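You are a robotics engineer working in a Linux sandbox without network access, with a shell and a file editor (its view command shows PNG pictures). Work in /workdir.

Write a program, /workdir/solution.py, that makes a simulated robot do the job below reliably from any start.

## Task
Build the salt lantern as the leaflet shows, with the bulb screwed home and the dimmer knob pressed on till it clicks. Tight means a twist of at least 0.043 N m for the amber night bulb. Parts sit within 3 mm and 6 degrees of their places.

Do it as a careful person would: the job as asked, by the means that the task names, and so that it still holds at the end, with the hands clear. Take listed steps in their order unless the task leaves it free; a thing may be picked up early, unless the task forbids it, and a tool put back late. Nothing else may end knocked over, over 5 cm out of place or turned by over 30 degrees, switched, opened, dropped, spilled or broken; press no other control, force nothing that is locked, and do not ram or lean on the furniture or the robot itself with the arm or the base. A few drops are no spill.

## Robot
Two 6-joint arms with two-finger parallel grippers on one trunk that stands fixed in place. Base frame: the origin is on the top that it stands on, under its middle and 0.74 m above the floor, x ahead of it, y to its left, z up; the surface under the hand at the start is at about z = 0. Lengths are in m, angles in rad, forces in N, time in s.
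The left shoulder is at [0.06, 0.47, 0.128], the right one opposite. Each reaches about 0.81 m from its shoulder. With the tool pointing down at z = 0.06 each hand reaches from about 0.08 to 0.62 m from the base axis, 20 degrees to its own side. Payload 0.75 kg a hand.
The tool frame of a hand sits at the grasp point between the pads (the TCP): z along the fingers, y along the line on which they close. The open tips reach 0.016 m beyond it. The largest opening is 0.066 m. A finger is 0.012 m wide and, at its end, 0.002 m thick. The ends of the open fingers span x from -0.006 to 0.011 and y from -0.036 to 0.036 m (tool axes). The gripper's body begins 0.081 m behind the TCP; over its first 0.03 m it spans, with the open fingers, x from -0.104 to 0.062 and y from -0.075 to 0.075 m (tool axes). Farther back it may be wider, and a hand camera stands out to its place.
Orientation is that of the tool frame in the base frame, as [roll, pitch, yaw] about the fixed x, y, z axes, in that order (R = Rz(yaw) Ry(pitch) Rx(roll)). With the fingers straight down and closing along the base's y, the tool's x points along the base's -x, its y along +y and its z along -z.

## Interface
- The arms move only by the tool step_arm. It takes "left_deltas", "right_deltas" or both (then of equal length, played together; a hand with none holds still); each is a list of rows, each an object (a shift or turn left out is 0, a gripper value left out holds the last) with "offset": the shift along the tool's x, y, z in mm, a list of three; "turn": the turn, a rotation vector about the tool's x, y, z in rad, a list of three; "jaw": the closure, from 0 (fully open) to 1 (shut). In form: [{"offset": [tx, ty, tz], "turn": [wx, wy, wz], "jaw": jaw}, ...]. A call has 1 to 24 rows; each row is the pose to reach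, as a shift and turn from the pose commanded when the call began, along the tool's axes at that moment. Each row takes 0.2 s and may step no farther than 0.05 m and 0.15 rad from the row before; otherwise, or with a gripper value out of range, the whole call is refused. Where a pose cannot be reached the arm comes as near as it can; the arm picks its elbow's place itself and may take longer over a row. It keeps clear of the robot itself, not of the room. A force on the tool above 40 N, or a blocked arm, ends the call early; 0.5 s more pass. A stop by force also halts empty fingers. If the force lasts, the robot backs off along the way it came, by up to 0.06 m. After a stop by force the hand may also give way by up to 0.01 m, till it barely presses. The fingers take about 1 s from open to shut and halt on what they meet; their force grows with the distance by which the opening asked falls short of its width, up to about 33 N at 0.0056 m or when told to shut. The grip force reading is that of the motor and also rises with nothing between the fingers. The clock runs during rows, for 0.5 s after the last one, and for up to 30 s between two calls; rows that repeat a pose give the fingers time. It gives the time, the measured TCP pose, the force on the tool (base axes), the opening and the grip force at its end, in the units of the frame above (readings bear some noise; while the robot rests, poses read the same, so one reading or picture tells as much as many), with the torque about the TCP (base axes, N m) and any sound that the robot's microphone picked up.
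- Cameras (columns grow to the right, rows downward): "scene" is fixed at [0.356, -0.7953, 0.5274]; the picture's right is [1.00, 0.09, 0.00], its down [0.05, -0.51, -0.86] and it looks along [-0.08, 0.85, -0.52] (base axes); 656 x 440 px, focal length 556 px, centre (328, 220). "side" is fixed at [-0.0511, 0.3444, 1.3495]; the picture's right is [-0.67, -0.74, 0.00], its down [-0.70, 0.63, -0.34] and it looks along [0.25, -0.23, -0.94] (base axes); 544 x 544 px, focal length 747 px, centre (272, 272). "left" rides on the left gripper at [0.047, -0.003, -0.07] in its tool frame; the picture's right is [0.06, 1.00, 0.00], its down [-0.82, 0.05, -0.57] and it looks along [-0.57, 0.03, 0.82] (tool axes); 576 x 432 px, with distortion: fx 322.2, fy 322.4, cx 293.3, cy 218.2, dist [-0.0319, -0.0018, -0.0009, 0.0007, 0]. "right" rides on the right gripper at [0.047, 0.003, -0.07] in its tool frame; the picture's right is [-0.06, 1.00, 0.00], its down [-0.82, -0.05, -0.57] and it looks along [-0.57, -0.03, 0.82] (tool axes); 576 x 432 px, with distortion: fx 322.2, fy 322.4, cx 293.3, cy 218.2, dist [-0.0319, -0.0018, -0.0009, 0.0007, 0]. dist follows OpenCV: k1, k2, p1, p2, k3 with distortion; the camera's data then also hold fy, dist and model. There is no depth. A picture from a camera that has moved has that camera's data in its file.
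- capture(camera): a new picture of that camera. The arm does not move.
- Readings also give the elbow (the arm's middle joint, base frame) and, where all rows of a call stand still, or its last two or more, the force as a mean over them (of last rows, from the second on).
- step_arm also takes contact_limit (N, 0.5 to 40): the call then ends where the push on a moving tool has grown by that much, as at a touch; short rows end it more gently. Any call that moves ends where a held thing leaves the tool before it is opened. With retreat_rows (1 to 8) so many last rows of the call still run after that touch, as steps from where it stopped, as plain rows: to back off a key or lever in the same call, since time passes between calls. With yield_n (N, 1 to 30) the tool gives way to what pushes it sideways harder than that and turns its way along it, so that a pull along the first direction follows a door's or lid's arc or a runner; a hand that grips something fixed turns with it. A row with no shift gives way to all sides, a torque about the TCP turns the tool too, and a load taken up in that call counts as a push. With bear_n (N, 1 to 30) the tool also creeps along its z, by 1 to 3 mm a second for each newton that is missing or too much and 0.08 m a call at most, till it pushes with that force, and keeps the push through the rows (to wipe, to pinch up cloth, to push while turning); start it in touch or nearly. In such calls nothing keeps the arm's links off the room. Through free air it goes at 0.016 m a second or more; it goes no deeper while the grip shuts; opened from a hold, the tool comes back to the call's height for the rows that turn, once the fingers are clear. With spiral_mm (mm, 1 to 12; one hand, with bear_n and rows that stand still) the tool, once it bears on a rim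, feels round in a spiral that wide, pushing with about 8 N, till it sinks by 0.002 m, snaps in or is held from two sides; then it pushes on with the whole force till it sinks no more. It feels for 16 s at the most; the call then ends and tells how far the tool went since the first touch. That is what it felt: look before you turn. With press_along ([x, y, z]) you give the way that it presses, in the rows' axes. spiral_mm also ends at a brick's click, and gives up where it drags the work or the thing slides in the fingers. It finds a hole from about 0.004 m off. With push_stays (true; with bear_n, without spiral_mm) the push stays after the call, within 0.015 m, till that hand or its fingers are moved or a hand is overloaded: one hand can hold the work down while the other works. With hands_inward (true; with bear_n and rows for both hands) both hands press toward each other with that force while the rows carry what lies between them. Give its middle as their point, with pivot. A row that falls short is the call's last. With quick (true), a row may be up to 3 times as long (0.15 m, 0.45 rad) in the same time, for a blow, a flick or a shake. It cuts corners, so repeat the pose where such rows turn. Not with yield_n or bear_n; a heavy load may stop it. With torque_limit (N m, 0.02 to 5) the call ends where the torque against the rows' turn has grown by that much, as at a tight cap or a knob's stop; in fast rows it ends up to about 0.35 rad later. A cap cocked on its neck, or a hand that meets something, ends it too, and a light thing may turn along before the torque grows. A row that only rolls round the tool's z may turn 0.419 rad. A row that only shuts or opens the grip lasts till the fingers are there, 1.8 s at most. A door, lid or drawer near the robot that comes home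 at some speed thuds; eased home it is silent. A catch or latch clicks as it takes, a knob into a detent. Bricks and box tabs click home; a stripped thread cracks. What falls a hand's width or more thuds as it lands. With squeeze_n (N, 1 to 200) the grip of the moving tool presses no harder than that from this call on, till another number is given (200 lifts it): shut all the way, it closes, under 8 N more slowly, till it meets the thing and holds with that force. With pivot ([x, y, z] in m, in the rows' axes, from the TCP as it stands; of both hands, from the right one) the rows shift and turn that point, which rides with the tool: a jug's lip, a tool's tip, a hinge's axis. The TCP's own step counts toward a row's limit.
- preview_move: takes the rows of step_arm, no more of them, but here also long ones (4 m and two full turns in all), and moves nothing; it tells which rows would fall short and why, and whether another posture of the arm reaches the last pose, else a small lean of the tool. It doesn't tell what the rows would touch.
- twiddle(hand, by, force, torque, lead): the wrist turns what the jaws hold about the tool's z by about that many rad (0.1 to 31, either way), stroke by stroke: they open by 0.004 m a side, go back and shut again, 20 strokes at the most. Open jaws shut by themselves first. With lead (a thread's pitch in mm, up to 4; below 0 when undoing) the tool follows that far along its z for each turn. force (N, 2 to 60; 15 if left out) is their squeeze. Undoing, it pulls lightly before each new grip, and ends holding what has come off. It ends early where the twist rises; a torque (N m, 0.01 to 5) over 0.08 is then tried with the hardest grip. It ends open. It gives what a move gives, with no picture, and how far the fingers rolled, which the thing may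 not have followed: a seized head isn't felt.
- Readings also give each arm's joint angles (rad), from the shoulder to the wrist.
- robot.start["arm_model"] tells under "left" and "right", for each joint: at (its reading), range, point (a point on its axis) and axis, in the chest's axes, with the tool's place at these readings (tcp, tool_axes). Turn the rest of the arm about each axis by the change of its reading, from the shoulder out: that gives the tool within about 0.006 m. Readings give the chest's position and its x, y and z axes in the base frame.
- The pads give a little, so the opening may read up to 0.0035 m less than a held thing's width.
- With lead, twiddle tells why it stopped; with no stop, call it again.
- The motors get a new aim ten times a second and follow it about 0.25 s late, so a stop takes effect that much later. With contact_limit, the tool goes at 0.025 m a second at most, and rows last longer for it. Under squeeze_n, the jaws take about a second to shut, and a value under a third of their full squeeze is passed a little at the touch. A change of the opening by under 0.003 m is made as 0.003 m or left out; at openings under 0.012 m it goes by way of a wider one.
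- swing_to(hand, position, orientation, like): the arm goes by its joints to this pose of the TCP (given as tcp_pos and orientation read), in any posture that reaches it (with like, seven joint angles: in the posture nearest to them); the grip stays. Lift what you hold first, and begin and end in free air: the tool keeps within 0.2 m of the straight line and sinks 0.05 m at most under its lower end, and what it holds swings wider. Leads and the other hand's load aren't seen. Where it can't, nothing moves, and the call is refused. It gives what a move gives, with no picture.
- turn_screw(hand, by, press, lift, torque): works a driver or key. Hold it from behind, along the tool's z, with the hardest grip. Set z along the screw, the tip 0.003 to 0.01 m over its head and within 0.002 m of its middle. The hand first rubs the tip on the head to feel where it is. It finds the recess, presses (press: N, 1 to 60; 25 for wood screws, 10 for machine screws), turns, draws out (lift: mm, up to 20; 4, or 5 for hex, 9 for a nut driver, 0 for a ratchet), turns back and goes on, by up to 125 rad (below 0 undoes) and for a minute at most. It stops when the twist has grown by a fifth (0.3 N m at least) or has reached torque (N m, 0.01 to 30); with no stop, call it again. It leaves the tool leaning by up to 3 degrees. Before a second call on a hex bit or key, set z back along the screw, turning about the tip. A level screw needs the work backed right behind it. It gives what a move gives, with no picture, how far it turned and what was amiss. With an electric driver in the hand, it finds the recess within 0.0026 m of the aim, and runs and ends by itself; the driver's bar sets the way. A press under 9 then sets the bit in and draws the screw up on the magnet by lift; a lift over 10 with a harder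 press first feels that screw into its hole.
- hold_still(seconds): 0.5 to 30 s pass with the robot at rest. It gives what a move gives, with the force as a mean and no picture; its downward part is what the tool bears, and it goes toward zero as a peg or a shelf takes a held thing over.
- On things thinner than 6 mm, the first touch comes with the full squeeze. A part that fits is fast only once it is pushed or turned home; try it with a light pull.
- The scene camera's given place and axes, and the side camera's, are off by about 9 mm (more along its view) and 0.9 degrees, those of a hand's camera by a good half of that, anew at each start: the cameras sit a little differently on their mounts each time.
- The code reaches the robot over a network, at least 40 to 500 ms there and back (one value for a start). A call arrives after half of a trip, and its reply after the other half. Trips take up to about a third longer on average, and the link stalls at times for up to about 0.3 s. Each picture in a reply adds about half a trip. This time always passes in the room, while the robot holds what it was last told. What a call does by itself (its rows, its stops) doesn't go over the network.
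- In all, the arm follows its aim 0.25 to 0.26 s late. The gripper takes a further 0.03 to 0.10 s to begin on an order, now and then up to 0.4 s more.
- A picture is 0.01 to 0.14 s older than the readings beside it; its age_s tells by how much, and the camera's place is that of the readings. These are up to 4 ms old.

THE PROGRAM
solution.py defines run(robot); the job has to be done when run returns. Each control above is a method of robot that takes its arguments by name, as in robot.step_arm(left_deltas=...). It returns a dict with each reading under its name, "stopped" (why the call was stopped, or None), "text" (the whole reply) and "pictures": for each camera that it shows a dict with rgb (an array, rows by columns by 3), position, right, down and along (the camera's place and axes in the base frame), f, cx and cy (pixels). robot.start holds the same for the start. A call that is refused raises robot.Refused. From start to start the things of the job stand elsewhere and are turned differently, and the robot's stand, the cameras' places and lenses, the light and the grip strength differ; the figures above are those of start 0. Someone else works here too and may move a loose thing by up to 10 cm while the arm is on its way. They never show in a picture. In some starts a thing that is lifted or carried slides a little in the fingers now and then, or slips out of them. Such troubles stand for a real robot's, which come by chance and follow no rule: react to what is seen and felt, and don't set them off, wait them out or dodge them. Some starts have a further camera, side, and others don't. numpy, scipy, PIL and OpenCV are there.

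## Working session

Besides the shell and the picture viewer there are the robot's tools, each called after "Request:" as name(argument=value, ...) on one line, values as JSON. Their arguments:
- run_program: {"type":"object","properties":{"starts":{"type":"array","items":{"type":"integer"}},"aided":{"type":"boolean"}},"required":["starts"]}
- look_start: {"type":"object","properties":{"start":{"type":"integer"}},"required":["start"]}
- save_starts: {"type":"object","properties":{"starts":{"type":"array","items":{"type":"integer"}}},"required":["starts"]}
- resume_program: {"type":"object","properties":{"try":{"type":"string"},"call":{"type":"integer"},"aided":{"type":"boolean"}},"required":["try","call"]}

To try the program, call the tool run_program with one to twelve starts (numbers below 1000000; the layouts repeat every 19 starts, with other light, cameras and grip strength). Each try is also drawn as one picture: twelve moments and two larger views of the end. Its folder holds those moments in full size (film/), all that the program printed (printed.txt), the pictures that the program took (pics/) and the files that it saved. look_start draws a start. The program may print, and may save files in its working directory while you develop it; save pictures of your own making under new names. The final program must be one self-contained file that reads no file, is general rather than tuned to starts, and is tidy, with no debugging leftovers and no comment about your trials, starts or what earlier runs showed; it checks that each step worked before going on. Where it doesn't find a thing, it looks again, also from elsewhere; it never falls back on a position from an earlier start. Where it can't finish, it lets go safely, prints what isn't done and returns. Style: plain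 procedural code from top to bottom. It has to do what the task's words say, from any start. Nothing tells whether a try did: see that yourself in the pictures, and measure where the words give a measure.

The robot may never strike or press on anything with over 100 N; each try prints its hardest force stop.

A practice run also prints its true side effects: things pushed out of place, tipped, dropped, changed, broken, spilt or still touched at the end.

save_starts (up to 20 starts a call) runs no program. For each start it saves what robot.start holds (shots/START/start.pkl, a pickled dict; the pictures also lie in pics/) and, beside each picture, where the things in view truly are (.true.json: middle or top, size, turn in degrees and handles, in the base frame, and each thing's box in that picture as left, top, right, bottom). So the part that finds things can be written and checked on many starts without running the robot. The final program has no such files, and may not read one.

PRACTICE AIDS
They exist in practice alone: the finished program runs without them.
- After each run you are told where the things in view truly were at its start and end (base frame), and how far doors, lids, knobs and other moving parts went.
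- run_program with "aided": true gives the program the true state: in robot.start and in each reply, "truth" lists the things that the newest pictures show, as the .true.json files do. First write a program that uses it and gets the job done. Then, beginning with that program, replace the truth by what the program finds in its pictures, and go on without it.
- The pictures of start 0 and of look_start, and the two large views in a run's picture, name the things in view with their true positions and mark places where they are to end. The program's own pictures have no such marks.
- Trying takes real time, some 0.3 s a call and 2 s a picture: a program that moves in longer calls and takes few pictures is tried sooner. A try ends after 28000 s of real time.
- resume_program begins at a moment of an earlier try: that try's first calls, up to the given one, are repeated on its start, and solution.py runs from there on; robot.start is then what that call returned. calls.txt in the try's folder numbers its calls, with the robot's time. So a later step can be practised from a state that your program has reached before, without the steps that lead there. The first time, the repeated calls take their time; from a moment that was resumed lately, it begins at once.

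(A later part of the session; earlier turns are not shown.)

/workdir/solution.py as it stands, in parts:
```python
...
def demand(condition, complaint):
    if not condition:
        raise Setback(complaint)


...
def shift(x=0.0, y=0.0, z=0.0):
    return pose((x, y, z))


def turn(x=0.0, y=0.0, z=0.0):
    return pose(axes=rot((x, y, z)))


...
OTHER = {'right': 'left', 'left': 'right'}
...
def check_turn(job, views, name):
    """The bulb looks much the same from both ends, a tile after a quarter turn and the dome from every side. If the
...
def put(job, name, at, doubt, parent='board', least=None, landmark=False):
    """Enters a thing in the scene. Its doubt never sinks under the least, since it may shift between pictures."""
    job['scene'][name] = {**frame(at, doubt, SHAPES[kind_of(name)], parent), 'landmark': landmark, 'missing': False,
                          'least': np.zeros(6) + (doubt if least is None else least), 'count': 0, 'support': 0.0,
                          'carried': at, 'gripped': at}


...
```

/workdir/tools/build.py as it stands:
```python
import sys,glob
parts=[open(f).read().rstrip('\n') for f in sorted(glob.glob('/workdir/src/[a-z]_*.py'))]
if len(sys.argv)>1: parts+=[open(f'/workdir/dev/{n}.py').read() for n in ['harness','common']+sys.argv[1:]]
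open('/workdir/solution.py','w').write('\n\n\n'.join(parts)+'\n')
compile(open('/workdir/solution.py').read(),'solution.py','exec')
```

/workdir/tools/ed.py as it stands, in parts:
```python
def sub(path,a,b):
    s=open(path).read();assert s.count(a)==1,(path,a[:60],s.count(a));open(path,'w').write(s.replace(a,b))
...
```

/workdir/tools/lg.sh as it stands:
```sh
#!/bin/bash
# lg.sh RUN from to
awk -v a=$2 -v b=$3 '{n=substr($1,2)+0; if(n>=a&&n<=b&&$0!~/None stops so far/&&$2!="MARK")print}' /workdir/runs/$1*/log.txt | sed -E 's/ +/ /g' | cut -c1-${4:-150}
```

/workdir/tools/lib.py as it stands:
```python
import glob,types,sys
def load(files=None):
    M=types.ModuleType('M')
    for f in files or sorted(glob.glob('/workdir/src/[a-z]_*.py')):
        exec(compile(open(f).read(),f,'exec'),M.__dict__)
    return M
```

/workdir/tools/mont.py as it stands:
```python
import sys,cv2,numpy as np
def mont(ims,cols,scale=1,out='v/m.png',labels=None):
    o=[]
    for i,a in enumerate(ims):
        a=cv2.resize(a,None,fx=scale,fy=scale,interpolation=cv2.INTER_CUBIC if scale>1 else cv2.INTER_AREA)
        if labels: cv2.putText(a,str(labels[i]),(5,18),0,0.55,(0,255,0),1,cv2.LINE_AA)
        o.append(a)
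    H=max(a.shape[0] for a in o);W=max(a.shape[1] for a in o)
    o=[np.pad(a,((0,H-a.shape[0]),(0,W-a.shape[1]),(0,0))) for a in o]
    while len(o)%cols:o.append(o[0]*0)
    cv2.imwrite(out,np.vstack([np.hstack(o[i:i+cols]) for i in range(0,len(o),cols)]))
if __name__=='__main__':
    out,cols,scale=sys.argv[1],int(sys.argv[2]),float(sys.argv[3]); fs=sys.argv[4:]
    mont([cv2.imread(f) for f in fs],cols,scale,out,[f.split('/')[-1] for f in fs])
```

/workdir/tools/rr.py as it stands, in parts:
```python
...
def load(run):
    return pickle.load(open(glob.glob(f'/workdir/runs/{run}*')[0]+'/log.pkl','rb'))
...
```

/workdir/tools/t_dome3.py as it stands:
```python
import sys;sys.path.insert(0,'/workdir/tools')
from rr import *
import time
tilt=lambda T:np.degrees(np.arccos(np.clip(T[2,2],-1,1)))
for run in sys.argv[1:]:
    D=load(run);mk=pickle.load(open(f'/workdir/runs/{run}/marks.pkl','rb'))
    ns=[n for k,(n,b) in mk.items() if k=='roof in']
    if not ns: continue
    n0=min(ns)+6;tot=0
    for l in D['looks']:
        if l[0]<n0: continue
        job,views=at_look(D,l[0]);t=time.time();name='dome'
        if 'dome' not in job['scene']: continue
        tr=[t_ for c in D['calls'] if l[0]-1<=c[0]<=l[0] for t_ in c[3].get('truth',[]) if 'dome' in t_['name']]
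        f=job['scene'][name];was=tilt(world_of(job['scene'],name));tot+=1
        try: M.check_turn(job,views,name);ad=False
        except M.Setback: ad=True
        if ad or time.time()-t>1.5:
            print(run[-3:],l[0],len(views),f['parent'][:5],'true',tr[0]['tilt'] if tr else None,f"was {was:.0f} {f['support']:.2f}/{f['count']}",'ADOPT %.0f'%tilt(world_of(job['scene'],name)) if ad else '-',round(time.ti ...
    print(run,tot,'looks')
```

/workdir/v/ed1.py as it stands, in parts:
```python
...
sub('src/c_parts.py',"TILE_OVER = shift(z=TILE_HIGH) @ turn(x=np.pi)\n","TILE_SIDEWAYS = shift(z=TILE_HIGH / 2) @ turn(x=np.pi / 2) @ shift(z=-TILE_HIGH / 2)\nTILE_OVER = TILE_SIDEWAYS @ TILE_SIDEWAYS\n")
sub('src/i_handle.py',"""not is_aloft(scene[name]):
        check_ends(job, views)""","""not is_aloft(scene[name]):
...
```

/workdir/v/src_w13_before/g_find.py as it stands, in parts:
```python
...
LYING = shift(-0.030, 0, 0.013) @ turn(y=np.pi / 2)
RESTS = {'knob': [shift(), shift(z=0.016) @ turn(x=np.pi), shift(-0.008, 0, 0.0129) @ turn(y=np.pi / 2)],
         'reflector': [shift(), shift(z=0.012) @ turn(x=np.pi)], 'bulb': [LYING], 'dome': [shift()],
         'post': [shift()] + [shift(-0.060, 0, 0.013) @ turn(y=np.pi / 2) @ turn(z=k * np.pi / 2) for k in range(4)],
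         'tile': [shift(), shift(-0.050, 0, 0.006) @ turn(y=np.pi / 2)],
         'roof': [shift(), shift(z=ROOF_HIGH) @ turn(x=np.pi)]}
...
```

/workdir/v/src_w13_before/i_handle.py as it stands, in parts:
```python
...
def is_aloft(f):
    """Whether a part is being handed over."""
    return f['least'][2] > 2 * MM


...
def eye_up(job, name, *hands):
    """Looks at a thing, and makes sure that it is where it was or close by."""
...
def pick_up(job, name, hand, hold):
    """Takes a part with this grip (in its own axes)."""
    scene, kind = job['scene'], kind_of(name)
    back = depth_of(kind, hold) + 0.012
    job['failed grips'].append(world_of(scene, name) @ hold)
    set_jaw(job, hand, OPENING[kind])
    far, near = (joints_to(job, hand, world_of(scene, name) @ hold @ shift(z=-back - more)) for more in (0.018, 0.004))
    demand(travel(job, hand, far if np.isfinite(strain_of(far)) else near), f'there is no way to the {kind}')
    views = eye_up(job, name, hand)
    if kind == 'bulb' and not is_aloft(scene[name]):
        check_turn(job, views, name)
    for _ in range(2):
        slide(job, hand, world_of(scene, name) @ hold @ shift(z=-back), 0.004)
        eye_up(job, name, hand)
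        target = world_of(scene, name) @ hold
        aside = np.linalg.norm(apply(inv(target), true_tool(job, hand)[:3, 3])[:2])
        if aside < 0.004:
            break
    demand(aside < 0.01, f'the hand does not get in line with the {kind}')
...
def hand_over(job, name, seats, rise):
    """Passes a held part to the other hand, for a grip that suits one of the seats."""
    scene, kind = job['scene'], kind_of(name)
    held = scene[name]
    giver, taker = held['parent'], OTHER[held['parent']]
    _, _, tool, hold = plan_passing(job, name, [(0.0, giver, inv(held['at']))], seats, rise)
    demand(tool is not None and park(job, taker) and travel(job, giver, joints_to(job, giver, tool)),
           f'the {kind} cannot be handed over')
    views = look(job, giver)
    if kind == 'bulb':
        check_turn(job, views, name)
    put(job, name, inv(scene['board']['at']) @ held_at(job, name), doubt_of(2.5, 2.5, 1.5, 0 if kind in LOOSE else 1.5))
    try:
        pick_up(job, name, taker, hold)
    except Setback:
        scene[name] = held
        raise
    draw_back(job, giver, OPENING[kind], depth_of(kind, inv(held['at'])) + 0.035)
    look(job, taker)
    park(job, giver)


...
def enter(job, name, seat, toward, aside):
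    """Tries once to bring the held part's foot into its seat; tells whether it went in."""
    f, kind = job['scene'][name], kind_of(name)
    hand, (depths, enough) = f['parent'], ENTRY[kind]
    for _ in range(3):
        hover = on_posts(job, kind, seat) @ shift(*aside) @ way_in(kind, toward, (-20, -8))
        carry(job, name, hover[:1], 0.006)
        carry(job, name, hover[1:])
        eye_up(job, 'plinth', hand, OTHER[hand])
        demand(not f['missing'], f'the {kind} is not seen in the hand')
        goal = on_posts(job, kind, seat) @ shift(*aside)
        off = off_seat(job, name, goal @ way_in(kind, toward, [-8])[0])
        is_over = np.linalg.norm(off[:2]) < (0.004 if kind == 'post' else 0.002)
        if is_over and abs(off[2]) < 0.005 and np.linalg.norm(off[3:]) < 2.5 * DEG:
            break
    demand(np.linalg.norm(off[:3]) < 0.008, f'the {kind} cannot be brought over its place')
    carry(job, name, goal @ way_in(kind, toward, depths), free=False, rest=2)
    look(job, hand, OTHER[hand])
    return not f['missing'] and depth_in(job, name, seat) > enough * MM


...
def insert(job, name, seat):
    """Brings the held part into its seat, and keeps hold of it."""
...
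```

```bash
cd /workdir && (OMP_NUM_THREADS=1 python3 tools/t_dome3.py 040_start219 040_start212 040_start213 040_start214 040_start215 040_start216 > v/d1.txt 2>&1 & OMP_NUM_THREADS=1 python3 tools/t_dome3.py 040_start217 040_start218 040_start220 040_start221 040_start222 040_start223 $(ls runs | grep -E '^03[67]_') > v/d2.txt 2>&1; wait); cat v/d1.txt v/d2.txt
```

```text
219 524 1 board true 163 was 12 0.67/82 ADOPT 163 1.8
219 526 1 board true 163 was 13 0.68/81 ADOPT 163 1.7
219 531 1 right true 163 was 16 0.58/62 ADOPT 163 1.8
219 538 2 right true 149 was 22 0.58/132 ADOPT 149 3.7
219 542 2 right true 173 was 3 0.42/156 ADOPT 174 3.2
219 546 1 right true 171 was 4 0.57/87 ADOPT 172 1.7
219 553 1 board true 180 was 0 0.11/80 ADOPT 30 1.7
219 555 1 board true 180 was 2 0.69/78 ADOPT 178 1.9
219 567 2 right true 173 was 31 0.56/138 ADOPT 175 3.7
219 572 2 right true 139 was 20 0.65/141 ADOPT 140 3.8
219 577 2 right true 116 was 12 0.64/157 ADOPT 113 3.8
219 580 1 right true 116 was 42 0.75/73 - 1.8
219 584 1 board true 116 was 43 0.55/73 ADOPT 115 1.8
219 586 1 board true 116 was 44 0.55/75 ADOPT 116 1.8
219 592 1 right true 133 was 34 0.78/73 - 1.9
219 596 1 board true 133 was 34 0.61/80 ADOPT 110 1.9
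219 598 1 board true 133 was 35 0.61/74 ADOPT 110 1.8
219 603 1 right true 169 was 86 0.82/73 - 1.9
219 610 1 board true 172 was 86 0.49/80 ADOPT 171 1.8
219 612 1 board true 172 was 86 0.52/79 ADOPT 172 1.8
219 615 1 board true 172 was 88 0.65/95 ADOPT 30 1.8
219 619 1 board true 172 was 88 0.55/80 ADOPT 171 1.8
219 621 1 board true 172 was 88 0.51/79 ADOPT 176 1.8
219 624 1 board true 172 was 85 0.64/95 ADOPT 35 1.7
219 628 1 board true 172 was 86 0.49/81 ADOPT 169 1.8
219 630 1 board true 172 was 86 0.57/80 ADOPT 171 1.7
040_start219 33 looks
040_start212 7 looks
040_start213 7 looks
040_start214 7 looks
215 509 1 left true 91 was 106 0.75/102 - 2.0
215 514 1 left true 33 was 45 0.70/101 - 2.0
215 536 2 right true 22 was 2 0.73/129 ADOPT 20 3.8
215 540 2 right true 22 was 1 0.78/133 - 3.9
215 544 2 right true 23 was 5 0.76/132 ADOPT 24 3.8
215 547 2 right true 24 was 0 0.76/131 - 3.8
215 550 2 right true 24 was 4 0.82/132 - 3.6
215 561 1 board true 115 was 88 0.72/69 ADOPT 116 1.8
215 563 1 board true 115 was 91 0.76/74 ADOPT 116 1.8
040_start215 29 looks
216 511 1 board true 0 was 1 0.01/80 - 1.8
216 513 1 board true 0 was 1 0.01/83 - 1.8
040_start216 9 looks
040_start217 7 looks
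040_start218 7 looks
040_start220 7 looks
040_start221 7 looks
040_start222 8 looks
040_start223 7 looks
037_start112 7 looks
037_start113 7 looks
037_start114 8 looks
037_start115 8 looks
037_start118 9 looks
037_start119 7 looks
037_start120 7 looks
037_start121 7 looks
037_start122 7 looks
037_start128 8 looks
```

```bash
cd /workdir && python3 - <<'E'
import sys;sys.path.insert(0,'tools')
from ed import *
sub('src/i_handle.py',"""    if kind == 'bulb' and not is_aloft(scene[name]):
        check_turn""","""    if kind in ('bulb', 'dome') and not is_aloft(scene[name]):
        check_turn""")
sub('src/i_handle.py',"""    if kind == 'bulb':
        check_turn(job, views, name)
    put(job""","""    if kind in ('bulb', 'dome'):
        check_turn(job, views, name)
    put(job""")
sub('src/i_handle.py',"""        eye_up(job, 'plinth', hand, OTHER[hand])
        demand(not f['missing']""","""        views = eye_up(job, 'plinth', hand, OTHER[hand])
        if kind == 'dome':
            check_turn(job, views, name)
        demand(not f['missing']""")
sub('src/g_find.py',"""         'reflector': [shift(), shift(z=0.012) @ turn(x=np.pi)], 'bulb': [LYING], 'dome': [shift()],
""","""         'reflector': [shift(), shift(z=0.012) @ turn(x=np.pi)], 'bulb': [LYING],
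         'dome': [shift(), shift(z=0.0425) @ turn(x=np.pi)],
""")
E
cat dev/res.py; python3 tools/build.py lay full res; echo "RUN,LABEL='040_start219','step 17'" >> solution.py; python3 -c "
import pickle;print({k:v[0] for k,v in pickle.load(open('runs/040_start219/marks.pkl','rb')).items()})"
```

```text
def experiment(robot):
    job=resume(robot,RUN,LABEL)
    globals()['new_job']=lambda r:job;globals()['survey']=lambda j:None
    _run(robot)
{'step 1': 36, 'knob held': 47, 'knob in': 64, 'step 2': 68, 'step 3': 80, 'reflector held': 90, 'reflector in': 103, 'step 4': 107, 'bulb held': 138, 'bulb in': 149, 'step 5': 155, 'step 6': 186, 'post 3 held': 200, 'post 3 in': 214, 'step 7': 218, 'post 0 held': 231, 'post 0 in': 251, 'step 8': 255, 'post 2 held': 267, 'post 2 in': 281, 'step 9': 285, 'post 1 held': 297, 'post 1 in': 310, 'step 10': 314, 'tile 0 held': 326, 'tile 0 in': 345, 'step 11': 349, 'tile 1 held': 362, 'tile 1 in': 382, 'step 12': 386, 'tile 3 held': 398, 'tile 3 in': 413, 'step 13': 417, 'tile 2 held': 428, 'tile 2 in': 444, 'step 14': 448, 'roof held': 460, 'roof in': 475, 'step 15': 479, 'dome held': 560, 'step 16': 492, 'step 17': 512, 'step 18': 549, 'step 19': 577, 'step 20': 586, 'step 21': 606, 'step 22': 612, 'step 23': 621}
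```

Request:
resume_program(try="040_start219", call=512, aided=true)

```text
start 219: the program ran to its end; ended at 1436 s after 61 calls; force stops 0; side effects: none; picture: runs/041_start219/film.png
truly, at the start (base frame, m): lantern plinth middle [0.289, 0.003, 0.034], turned -90.0 degrees; brass reflector middle [0.195, -0.248, 0.012], turned 176.0 degrees; grooved post middle [0.323, -0.147, 0.069], turned -90.0 degrees; grooved post middle [0.323, -0.217, 0.069], turned -90.0 degrees; grooved post middle [0.393, -0.146, 0.069], turned -90.0 degrees; grooved post middle [0.393, -0.216, 0.069], turned -90.0 degrees; salt tile middle [0.23, 0.177, 0.056], turned -90.0 degrees; salt tile middle [0.28, 0.178, 0.056], turned -90.0 degrees; salt tile middle [0.33, 0.178, 0.056], turned -90.0 degrees; salt tile middle [0.38, 0.178, 0.056], turned -90.0 degrees; lantern roof middle [0.284, 0.338, 0.026], turned -90.0 degrees; salt dome middle [0.207, -0.366, 0.027], turned 171.0 degrees; amber night bulb middle [0.103, -0.128, 0.013], turned 47.0 degrees; brass dimmer knob middle [0.388, -0.265, 0.014], turned -15.0 degrees; project board middle [0.307, 0.003, 0.011], turned -90.0 degrees; lantern leaflet middle [0.567, -0.008, 0.133], turned -90.0 degrees
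truly, at the end (base frame, m): lantern plinth middle [0.288, 0.004, 0.034], turned -89.0 degrees; brass reflector middle [0.305, 0.004, 0.042], turned -92.0 degrees; grooved post middle [0.252, -0.051, 0.085], turned -179.0 degrees; grooved post middle [0.36, 0.059, 0.085], turned 1.0 degrees; grooved post middle [0.361, -0.049, 0.085], turned -90.0 degrees; grooved post middle [0.252, 0.058, 0.085], turned 90.0 degrees; salt tile middle [0.306, -0.052, 0.086], turned -178.0 degrees; salt tile middle [0.363, 0.006, 0.086], turned 90.0 degrees; salt tile middle [0.25, 0.004, 0.086], turned 90.0 degrees; salt tile middle [0.306, 0.061, 0.086], turned 1.0 degrees; lantern roof middle [0.306, 0.004, 0.144], turned 1.0 degrees; salt dome middle [0.306, 0.004, 0.163], turned -49.0 degrees; amber night bulb middle [0.306, 0.004, 0.078], turned 59.0 degrees; brass dimmer knob middle [0.21, 0.003, 0.044], turned -104.0 degrees
The lantern is built.
```

```bash
cd /workdir; tools/lg.sh 041_start219 0 2000 200 | head -80; cat dev/drop.py
```

```text
[521] PICK dome right tilt 135 z 18
[525] eye dome [-0.1 -0. -0.1 -1.4 0. -0. ] 0.95/81
[527] eye dome [-0. -0.2 0. -0.4 0.1 -0. ] 0.93/82
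[530] got [ 0.5 0. -0.8] F [-2. -3.5 0.6] gap 53.0
[532] look off slip [ 0.2 -0.1 0.2 -0.2 -0.3 -0. ] 0.86/58
[535] look ('right',) [False] dome:0.85/59
[535] look off slip [ 0.4 -0. -0. -1.1 -0.1 -1.1] 0.85/59
[535] PICK dome left tilt 10 z 18
[539] look ('left',) [False] board:1.00/30
[539] eye dome [ 1. -0.9 0.1 0.1 -0.4 0. ] 0.97/74
[541] look ('left',) [False] board:0.93/15
[541] eye dome [-0.1 -0. 0.2 0.5 -0. 0. ] 0.97/71
[544] got [-0.6 0. -1.1] F [-0.4 3.5 1.1] gap 52.7
[547] look off slip [-0.1 0.1 -0.7 0. 0.7 0.9] 1.00/59
[553] carry off [ 0.7 -0.7 -2.3 0.2 -0.2 -0.1] F [-2. 4. -2.7] gap 52.4
[554] carry off [-0.1 0.5 -4.3 0. -0.3 0.1] F [-2.4 3.5 -3.3] gap 52.4
[556] look off [ 0.3 1.5 -4.3 1.1 -2.2 0.7] slip [ 0.6 0. -0.3 -0.9 -1.1 0.2] 0.95/142
[557] carry off [ 1.5 -0.3 -8.9 0.7 -1. 0.5] F [ 1.8 -4.7 -1.8] gap 52.4
[558] carry off [ 0.5 -0.1 -1.8 0. -0.2 -0.4] F [-2.7 4.1 -3.4] gap 52.4
[560] look off [ 0.6 -0.3 -1.7 -0.1 -0.2 -0.3] slip [ 0.7 -0. -0.4 -0.9 -1.2 0.3] 0.94/144
[561] carry off [ 0.1 -0.1 0.7 -0.3 0.1 0. ] F [-2.8 4.4 -2.1] gap 52.4
[563] look off [-0.3 -0.1 0.5 -0.8 1.6 0.2] slip [ 0.5 0. -0.3 -0.4 0.3 0.1] 0.93/127
[563] ENTER dome True 6.46
[564] carry off [-0.3 -0.3 2.1 -0.3 0.4 0. ] F [-2.3 3.8 -0.7] gap 52.4
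[566] look off [-0.1 -0.1 2. -0.5 -0.1 0.1] slip [ 0.5 0. -0.2 -0.2 -0.1 0.1] 0.92/129
[570] BUILT dome 0 [ 0.1 -0.1 0.6 0.2 -0.4 0. ] 0.98/144
[573] END cpu 41.03
def drop_tile(job,dice):
    """practice only: takes the next tile and lets it fall somewhere on its way"""
    name=take_part(job,'tile');hand=job['scene'][name]['parent']
    k=job['meant for'];seat=(seat_for(job,name) or (k,seats_of('tile',k)[0][0]))[1]
    goal=joints_for(job,name,seat@way_in('tile',choose_lean(job,name,seat),[-22]))[0] if seat_for(job,name) else joints_to(job,hand,shift(y=-0.1,z=0.12)@true_tool(job,hand))
    route=find_route(job,hand,goal);at=job[hand]['q'];qs=[]
    for g in route: qs+=list(in_steps(hand,at,g,0.01));at=g
    cut=int(len(qs)*dice.uniform(0.25,0.9));done=[g for g in route if any(np.allclose(g,q) for q in qs[:cut])]
    glide(job,hand,done+[qs[cut]]);p=true_tool(job,hand)[:3,3]*1e3
    forget(job,name);set_jaw(job,hand,0.018);send(job,hand,[job[hand]['aim']]*5)
    log('DROP',name,p);return name,hand
```

View /workdir/runs/041_start219/film.png

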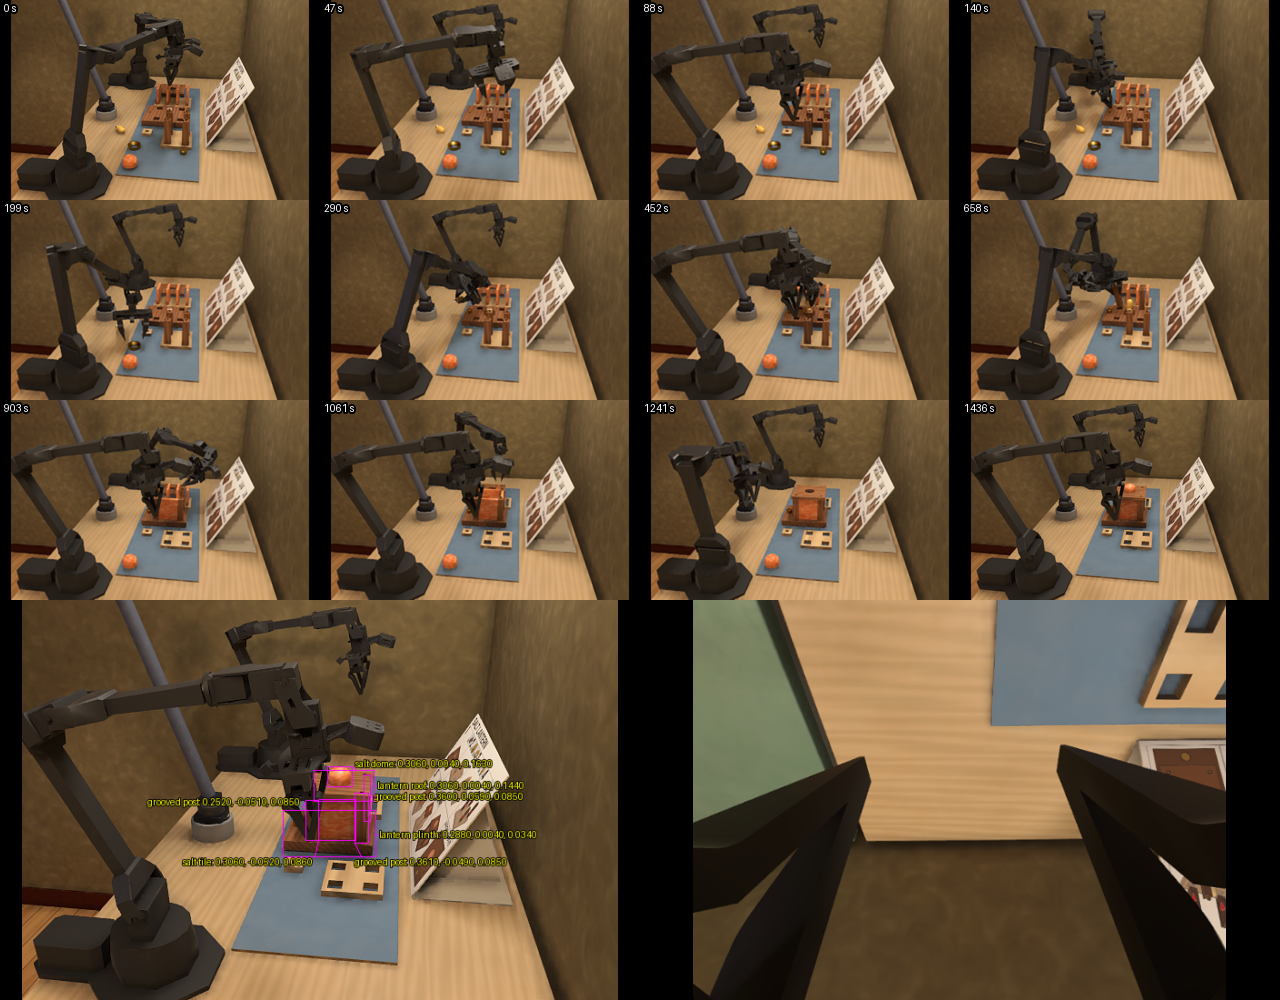

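```bash
cd /workdir && python3 tools/build.py lay full res; echo "RUN,LABEL='040_start219','step 21'" >> solution.py
```

```text
(no output)
```

Request:
resume_program(try="040_start219", call=606, aided=true)

```text
start 219: the program ran to its end; ended at 3959 s after 811 calls; force stops 0; side effects: lan dome on the floor; picture: runs/042_start219/film.png
truly, at the start (base frame, m): lantern plinth middle [0.289, 0.003, 0.034], turned -90.0 degrees; brass reflector middle [0.195, -0.248, 0.012], turned 176.0 degrees; grooved post middle [0.323, -0.147, 0.069], turned -90.0 degrees; grooved post middle [0.323, -0.217, 0.069], turned -90.0 degrees; grooved post middle [0.393, -0.146, 0.069], turned -90.0 degrees; grooved post middle [0.393, -0.216, 0.069], turned -90.0 degrees; salt tile middle [0.23, 0.177, 0.056], turned -90.0 degrees; salt tile middle [0.28, 0.178, 0.056], turned -90.0 degrees; salt tile middle [0.33, 0.178, 0.056], turned -90.0 degrees; salt tile middle [0.38, 0.178, 0.056], turned -90.0 degrees; lantern roof middle [0.284, 0.338, 0.026], turned -90.0 degrees; salt dome middle [0.207, -0.366, 0.027], turned 171.0 degrees; amber night bulb middle [0.103, -0.128, 0.013], turned 47.0 degrees; brass dimmer knob middle [0.388, -0.265, 0.014], turned -15.0 degrees; project board middle [0.307, 0.003, 0.011], turned -90.0 degrees; lantern leaflet middle [0.567, -0.008, 0.133], turned -90.0 degrees
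truly, at the end (base frame, m): lantern plinth middle [0.288, 0.004, 0.034], turned -89.0 degrees; grooved post middle [0.253, -0.05, 0.085], turned -179.0 degrees; grooved post middle [0.36, 0.06, 0.085], turned 1.0 degrees; grooved post middle [0.361, -0.049, 0.085], turned -90.0 degrees; grooved post middle [0.252, 0.058, 0.085], turned 91.0 degrees; salt tile middle [0.306, -0.051, 0.086], turned -179.0 degrees; salt tile middle [0.25, 0.004, 0.086], turned 90.0 degrees; salt tile middle [0.306, 0.061, 0.086], turned 1.0 degrees; lantern roof middle [0.306, 0.005, 0.144], turned 1.0 degrees; brass dimmer knob middle [0.21, 0.004, 0.044], turned -104.0 degrees
Setback: the dome is not where it was.
Setback: the dome is not to be found.
Setback: the dome is not to be found.
Setback: the dome is not to be found.
Setback: the dome is not to be found.
Setback: the dome is not to be found.
Setback: the dome is not to be found.
Setback: the dome is not to be found.
Setback: the dome is not to be found.
Not done: dome.
```

```bash
cd /workdir; tools/lg.sh 042_start219 0 680 200 | head -60; python3 - <<'E'
import sys;sys.path.insert(0,'tools')
from rr import *
D=load('042_start219')
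for c in D['calls'][:60]:
    tr=[t for t in c[3].get('truth',[]) if 'dome' in t['name']]
    if tr: print(c[0],c[1],round(c[3]['time']),tr[0].get('middle'),tr[0]['tilt'])
D=load('040_start219')
for c in D['calls']:
    tr=[t for t in c[3].get('truth',[]) if 'dome' in t['name']]
    if tr and c[0]>598: print('old',c[0],c[1],round(c[3]['time']),tr[0].get('middle'),tr[0]['tilt'])
E
```

```text
[606] PICK dome right tilt 20 z 18
[610] eye dome [-0. -0. 0. -0. 0. -0.] 0.01/74
[610] SETBACK dome the dome is not where it was
607 step_arm 1518 None 0
608 step_arm 1524 None 0
609 step_arm 1525 None 0Traceback (most recent call last):
  File "<stdin>", line 6, in <module>
KeyError: 'time'
```

View /workdir/runs/042_start219/film.png

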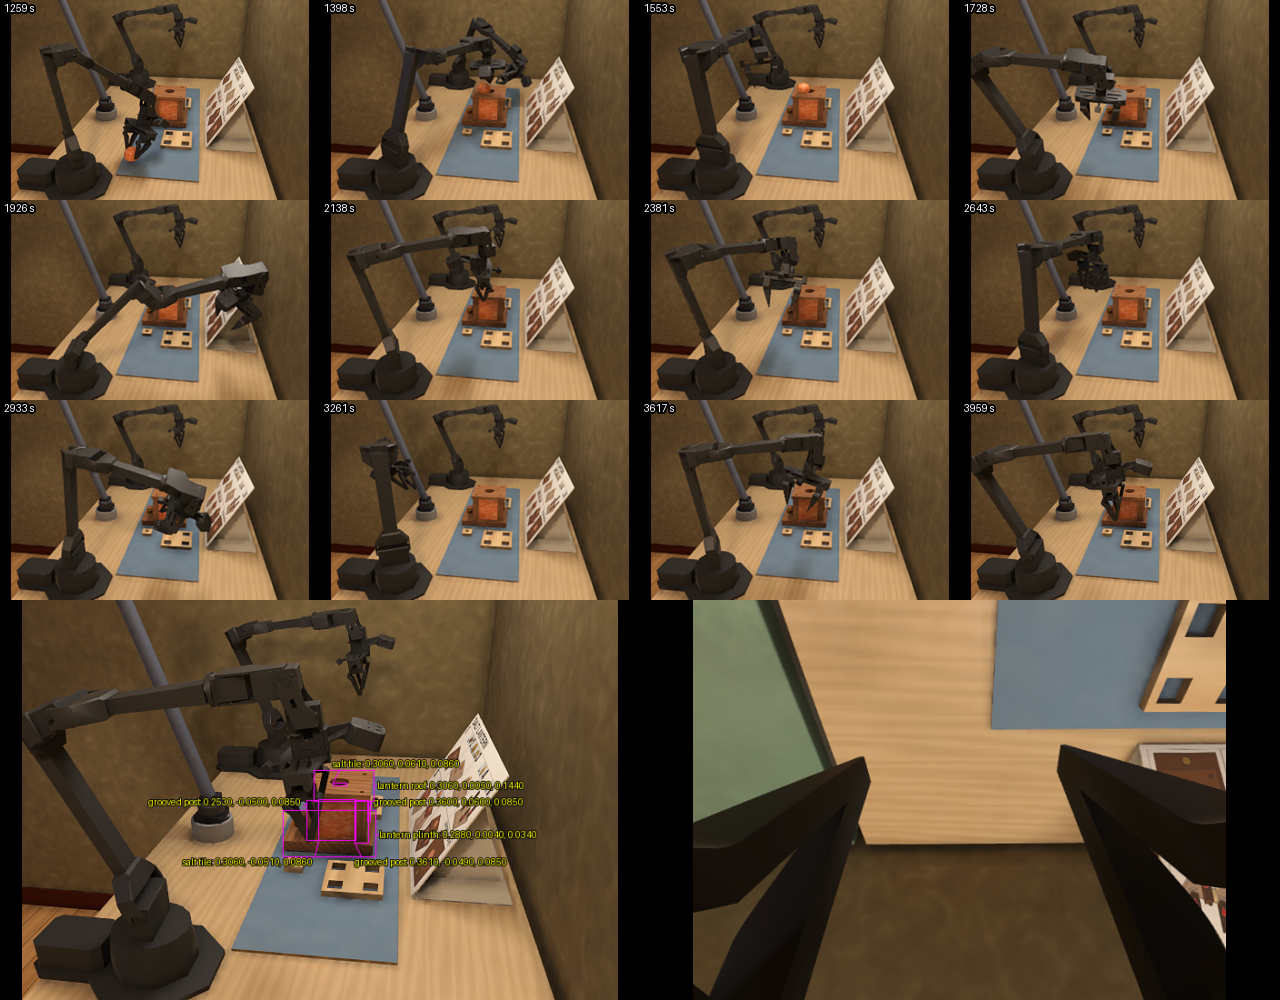

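```bash
cd /workdir && python3 - <<'E'
import sys;sys.path.insert(0,'tools')
from rr import *
D=load('042_start219')
for c in D['calls'][:70]:
    tr=[t for t in c[3].get('truth',[]) if 'dome' in t['name']]
    r=c[3]
    print(c[0],c[1],r.get('time'),np.round(r.get('right_tcp_pos',0),3), (tr[0].get('middle') or tr[0].get('top'),tr[0]['tilt']) if tr else '', 'THUD' if 'thud' in str(r.get('text')) else '', r.get('stopped') or '')
E
```

```text
607 step_arm 1518.2 [ 0.2 -0.2  0.1] (None, 0)  
608 step_arm 1524.0 [ 0.1 -0.2  0.1] (None, 0)  
609 step_arm 1525.2 [ 0.1 -0.2  0.1] (None, 0)  
610 capture None 0 (None, 0)  
611 step_arm 1533.5 [ 0.2 -0.3  0.2] (None, 0)  
612 step_arm 1535.9 [ 0.2 -0.3  0.3] (None, 0)  
613 capture None 0 (None, 0)  
614 step_arm 1540.8 [ 0.3 -0.3  0.3] (None, 0)  
615 capture None 0 (None, 0)  
616 step_arm 1547.0 [ 0.3 -0.1  0.3] (None, 0)  
617 capture None 0 (None, 0)  
618 step_arm 1552.6 [ 0.1 -0.2  0.2] (None, 0)  
619 capture None 0 (None, 0)  
620 step_arm 1559.6 [ 0.5 -0.4  0.2] (None, 0)  
621 step_arm 1560.6 [ 0.5 -0.4  0.2] (None, 0)  
622 capture None 0 (None, 0)  
623 step_arm 1567.0 [ 0.2 -0.   0.2] (None, 5)  
624 step_arm 1568.8 [ 0.2 -0.   0.2] (None, 101)  
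625 capture None 0 (None, 81)  
626 step_arm 1574.6 [ 0.5 -0.2  0.3] (None, 90)  
627 capture None 0 (None, 90)  
628 step_arm 1581.0 [ 0.3 -0.5  0.3] (None, 105)  
629 step_arm 1582.4 [ 0.3 -0.5  0.3] (None, 105)  
630 step_arm 1588.2 [ 0.3 -0.5  0.3] (None, 105)  
631 capture None 0 (None, 105)  
632 step_arm 1594.4 [ 0.3 -0.5  0.3] (None, 105)  
633 capture None 0 (None, 105)  
634 step_arm 1599.8 [ 0.3 -0.5  0.3] (None, 105)  
635 step_arm 1603.7 [ 0.3 -0.4  0.2] (None, 105)  
636 capture None 0 (None, 105)  
637 step_arm 1606.5 [ 0.3 -0.4  0.2] (None, 105)  
638 capture None 0 (None, 105)  
639 step_arm 1612.1 [ 0.3 -0.1  0.2] (None, 105)  
640 capture None 0 (None, 105)  
641 step_arm 1618.7 [ 0.1 -0.3  0.2] (None, 105)  
642 step_arm 1620.2 [ 0.1 -0.3  0.2] (None, 105)  
643 capture None 0 (None, 105)  
644 step_arm 1627.0 [ 0.3 -0.2  0.2] (None, 105)  
645 step_arm 1632.6 [ 0.5 -0.3  0.2] (None, 105)  
646 step_arm 1633.5 [ 0.5 -0.3  0.2] (None, 105)  
647 capture None 0 (None, 105)  
648 step_arm 1640.2 [ 0.3 -0.1  0.3] (None, 105)  
649 step_arm 1645.8 [ 0.1 -0.1  0.3] (None, 105)  
650 step_arm 1650.0 [-0.  -0.1  0.2] (None, 105)  
651 capture None 0 (None, 105)  
652 step_arm 1656.8 [ 0.3 -0.1  0.3] (None, 105)  
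653 step_arm 1659.4 [ 0.5 -0.2  0.3] (None, 105)  
654 capture None 0 (None, 105)  
655 step_arm 1665.8 [ 0.3 -0.4  0.3] (None, 105)  
656 step_arm 1667.4 [ 0.3 -0.5  0.3] (None, 105)  
657 step_arm 1673.3 [ 0.3 -0.5  0.3] (None, 105)  
658 step_arm 1677.3 [ 0.3 -0.5  0.3] (None, 105)  
659 capture None 0 (None, 105)  
660 step_arm 1684.1 [ 0.3 -0.5  0.3] (None, 105)  
661 capture None 0 (None, 105)  
662 step_arm 1690.4 [ 0.3 -0.5  0.3] (None, 105)  
663 step_arm 1693.2 [ 0.3 -0.5  0.3] (None, 105)  
664 step_arm 1694.4 [ 0.3 -0.5  0.3] (None, 105)  
665 step_arm 1698.6 [ 0.3 -0.3  0.2] (None, 105)  
666 capture None 0 (None, 105)  
667 step_arm 1705.1 [ 0.2 -0.2  0.2] (None, 105)  
668 step_arm 1709.8 [ 0.1 -0.2  0.2] (None, 105)  
669 capture None 0 (None, 105)  
670 step_arm 1714.9 [ 0.3 -0.2  0.2] (None, 105)  
671 capture None 0 (None, 105)  
672 step_arm 1717.9 [ 0.3 -0.2  0.2] (None, 105)  
673 step_arm 1722.0 [ 0.2 -0.1  0.2] (None, 105)  
674 capture None 0 (None, 105)  
675 step_arm 1728.4 [ 0.3 -0.4  0.2] (None, 105)  
676 capture None 0 (None, 105)  
```

```bash
cd /workdir && sed -n 120,285p src/e_move.py; grep -n "def forget" -A14 src/*.py; grep -n "def search" -A40 src/b_edges.py
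```

```text
    count = int(np.linalg.norm(target[:3, 3] - start[:3, 3]) / 0.02) + 1
    goals = joints_to(job, hand, np.array([blend(start, target, (k + 1) / count) for k in range(count)]))
    return glide(job, hand, goals, stride, **options)


def slopes_of(measure, q):
    return np.column_stack([(measure(q + 1e-5 * step) - measure(q)) / 1e-5 for step in np.eye(6)])


def steer(job, hand, target, tip, within=0.3 * MM, tries=5):
    """Swings the hand about its wrist, whose joints move finest, till the tip (a point in the tool's axes) is over
    where the target would put it, and the heading is the target's."""
    def error(q):
        tool = true_tool(job, hand, q)
        return np.r_[(apply(tool, tip) - apply(target, tip))[:2], 0.05 * rotvec(tool[:3, :3] @ target[:3, :3].T)[2]]

    for _ in range(tries):
        q = job[hand]['q']
        if np.linalg.norm(error(q)) < within:
            break
        slopes = slopes_of(error, q) * (0, 0, 0, 1, 1, 1)
        step = slopes.T @ np.linalg.solve(slopes @ slopes.T + 1e-4 * np.eye(3), error(q))
        glide(job, hand, [q - np.clip(step, -0.03, 0.03)])


def bear_down(job, hand, force, tip, rows=5):
    """Adds this much push, straight down at the tip, to what the arm exerts. It keeps the arm from pushing aside."""
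    arm = job[hand]
    give = -force * slopes_of(lambda q: apply(true_tool(job, hand, q), tip), arm['q'])[2] / STIFFNESS
    return send(job, hand, [arm['aim'] + give * min(1, (k + 1) / rows) for k in range(rows + 2)])


def set_jaw(job, hand, gap, **options):
    send(job, hand, [job[hand]['aim']] * 2, jaw=np.clip(1 - gap / WIDEST, 0, 1), **options)


# ---------------------------------------------------------------- keeping clear

def room_shape():
    return shape(solids=[block(0.3, 0, 3, 3, -1, 0), rod(0, 0, 0.05, 0, 0.05), block(-0.06, 0, 0.17, 0.09, 0, 0.6),
                         block(0.04, -0.47, 0.24, 0.21, 0, 0.025), block(0.04, 0.47, 0.24, 0.21, 0, 0.025),
                         block(1.2, 0, 1, 3, 0, 2)])


def sides_shape():
    """The wall to the left of the board and the space to be left alone on its right."""
    return shape(solids=[block(0.3, 1.13, 3, 1, 0, 2), block(0.3, -1.23, 3, 1, 0, 0.25)])


def obstacles(job, hand, without=(), arm_margin=0.012):
    """The solids of everything but this arm, what it holds and the things named."""
    scene, rows = job['scene'], []
    for name, f in scene.items():
        if f['form'] is not None and name not in without and kind_of(chain(scene, name)[-1]) != hand:
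            T = world_of(scene, name)
            wider = arm_margin if kind_of(name) in HANDS else f.get('margin', 0.0)
            rows += [np.r_[apply(T, s[:3]), T[:3, :3].ravel(), s[3:6] + wider, s[6]] for s in f['form']['solids']]
    return np.array(rows)


def depth_to(solids, points):
    """The distance from each point to the nearest solid."""
    axes = solids[:, 3:12].reshape(-1, 3, 3)
    local = np.abs((points @ axes.transpose(1, 0, 2).reshape(3, -1)).reshape(len(points), -1, 3)
                   - np.einsum('mi,mij->mj', solids[:, :3], axes))
    out = local - solids[:, 12:15]
    is_round = solids[:, 15] > 0
    out[:, is_round, 0] = np.hypot(local[:, is_round, 0], local[:, is_round, 1]) - solids[is_round, 12]
    out[:, is_round, 1] = -1
    return (np.sqrt((np.maximum(out, 0) ** 2).sum(2)) + np.minimum(out.max(2), 0)).min(1)


def part_balls(kind, at):
    solids = SHAPES[kind]['solids']
    low, high = (solids[:, :3] - solids[:, 3:6]).min(0), (solids[:, :3] + solids[:, 3:6]).max(0)
    points = np.column_stack(grid_of(*[np.linspace(a, b, int((b - a) / 0.03) + 2) for a, b in zip(low, high)]))
    return np.c_[apply(at, points), np.full(len(points), 0.004)]


def load_balls(job, hand):
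    """Balls that cover what the hand holds, in the tool's axes."""
    name = load_of(job, hand)
    return part_balls(kind_of(name), job['scene'][name]['at']) if name else np.zeros((0, 4))


def clearances(job, hand, q, solids, balls):
    """For each row of joint angles, how near the arm with these balls on its tool comes to the solids."""
    elbow, wrist, tool = true_links(job['fix'], hand, np.atleast_2d(q))
    crook = SHOULDER[hand] + spun(np.atleast_2d(q)[:, 0], 2) @ spun(np.atleast_2d(q)[:, 1], 1) @ (UPPER_ARM * UP)
    limbs = np.stack([wrist + part * (elbow - wrist) for part in np.linspace(0.15, 1, 6)] + [crook], 1)
    points = np.concatenate([apply(tool, balls[:, :3]), limbs], 1)
    radii = np.r_[balls[:, 3], np.full(7, 0.045)]
    return (depth_to(solids, points.reshape(-1, 3)).reshape(len(points), -1) - radii).min(1)


def grow_route(dice, starts, goals, is_free):
    """Grows a tree of random steps from the ways that lead out of each end, till the two meet."""
    trees = starts, goals
    for k in range(900):
        grown, other = trees[k % 2], trees[1 - k % 2]
        aim = dice.normal(trees[dice.integers(2)][0][0], dice.choice((0.3, 0.8)))
        way = min(grown, key=lambda way: np.abs(way[-1] - aim).sum())
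        step = way[-1] + (aim - way[-1]) * min(1, 0.3 / np.abs(aim - way[-1]).max())
        if np.isfinite(strain_of(step)) and is_free(way[-1], step):
            grown.append(way + [step])
            back = min(other, key=lambda way: np.abs(way[-1] - step).sum())
            if is_free(step, back[-1]):
                return (grown[-1] + back[::-1])[::1 - 2 * (k % 2)]
    return None


def straightened(route, is_free):
    """The stops of a route after its first, without those that can be left out."""
    stops, at = [], 0
    while at < len(route) - 1:
        at = next(k for k in range(len(route) - 1, at, -1) if k == at + 1 or is_free(route[at], route[k]))
        stops.append(route[at])
    return stops


def find_route(job, hand, goal):
    """Joint angles to go through that keep clear of everything, or None."""
    start = job[hand]['q']
    solids = obstacles(job, hand)
    balls = np.vstack([hand_balls(job[hand]['gap']), load_balls(job, hand)])
    at_start, at_goal = clearances(job, hand, np.array([start, goal]), solids, balls)

    def is_free(a, b):
        steps = in_steps(hand, a, b, 0.015)
        tcp = links_of(hand, np.vstack([steps, start, goal]))[2][:, :3, 3]
        need = np.minimum(at_start + 0.25 * np.linalg.norm(tcp[:-2] - tcp[-2], axis=1),
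                          at_goal + 0.25 * np.linalg.norm(tcp[:-2] - tcp[-1], axis=1))
        need = np.minimum(need - 0.002, 0.025)
        return all((clearances(job, hand, steps[k::4], solids, balls) > need[k::4]).all()
                   for k in range(min(4, len(steps))))

    def raised(q):
        tool = true_tool(job, hand, q)
        inward = unit((SHOULDER[hand] - tool[:3, 3]) * (1, 1, 0))
        ways = (UP, UP + 0.5 * inward, UP + 1.2 * inward, -tool[:3, 2])
        ups = [joints_to(job, hand, pose(rise * way) @ tool) for rise in (0.03, 0.07, 0.12, 0.18) for way in ways]
        return [q] + [up for up in ups if np.isfinite(strain_of(up)) and is_free(q, up)]

    if is_free(start, goal):
        return [goal]
    outs, ins = raised(start), raised(goal)
    pairs = sorted([(a, b) for a in outs for b in ins], key=lambda p: np.abs(p[0] - start).sum() + np.abs(p[1] - goal).sum())
    for a, b in pairs[1:60]:
        if is_free(a, b):
            return [a, b, goal]
    route = grow_route(job['dice'], [[start, a] for a in outs], [[goal, b] for b in ins], is_free)
    return route and straightened(route, is_free)


def travel(job, hand, goal, **options):
    """Goes round everything to these readings. Tells whether it got there."""
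    for _ in range(2):
        if job[hand]['lost']:
            renew_aim(job, hand)
        route = find_route(job, hand, goal)
        if route is None:
            return False
        job[hand]['lags'] = (job[hand]['lags'] + USUAL_LAGS) / 2
        if glide(job, hand, route, rest=2, **options):
            return True
    return False
src/e_move.py:51:def forget(job, name):
src/e_move.py-52-    job['last seen'][name] = world_of(job['scene'], name)
src/e_move.py-53-    del job['scene'][name]
src/e_move.py-54-
src/e_move.py-55-
src/e_move.py-56-def check_load(job, hand):
src/e_move.py-57-    name = load_of(job, hand)
src/e_move.py-58-    if name and job[hand]['gap'] < job['scene'][name]['width'] - 0.007:
src/e_move.py-59-        forget(job, name)
src/e_move.py-60-        raise Setback(f'the {kind_of(name)} slipped out of the fingers')
src/e_move.py-61-
src/e_move.py-62-
src/e_move.py-63-def send(job, hand, aims, jaw=None, **options):
src/e_move.py-64-    """Plays joint aims as rows. Tells whether all of them ran."""
src/e_move.py-65-    arm = job[hand]
355:def search(view, camera, marks, z, yaws, area, count, slack=3, cell=2 * MM):
356-    """The level poses at height z, within the area (x and y from, to), at which the marks (rows of edge point and
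357-    tangent) lie best on the edges of the picture."""
358-    rim = int(np.hypot(marks[:, 0], marks[:, 1]).max() / cell) + 2
359-    xs, ys = (np.arange(low - rim * cell, high + rim * cell, cell) for low, high in (area[:2], area[2:]))
360-    levels = np.round(marks[:, 2], 3)
361-    maps = {level: edge_maps(from_above(view, camera, z + level, xs, ys), slack) for level in set(levels)}
362-    high, wide = len(ys) - 2 * rim, len(xs) - 2 * rim
363-    found = []
364-    for yaw in yaws:
365-        cells = np.rint(marks[:, :3] @ spun(yaw, 2).T / cell).astype(int) + rim
366-        bins = np.rint((np.arctan2(marks[:, 4], marks[:, 3]) + yaw + np.pi / 2) / (np.pi / 8)).astype(int) % 8
367-        total = np.zeros((high, wide), np.float32)
368-        for (i, j, _), k, level in zip(cells, bins, levels):
369-            total += maps[level][k, j:j + high, i:i + wide]
370-        for _ in range(count):
371-            _, score, _, (i, j) = cv2.minMaxLoc(total)
372-            found.append((score, xs[i + rim], ys[j + rim], yaw))
373-            cv2.circle(total, (i, j), 6, -1e3, -1)
374-    score, x, y, yaw = np.array(found).T
375-    places = np.c_[x, y, 0.04 * np.cos(yaw), 0.04 * np.sin(yaw)]
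376-    return [flat(x[i], y[i], z, yaw[i]) for i in best_few(score, places, 0.012, count)]
```

```bash
cd /workdir && python3 tools/rr.py 042_start219 613 615 617 619 622 625 -c 3 -s 0.8
```

```text
(no output)
```

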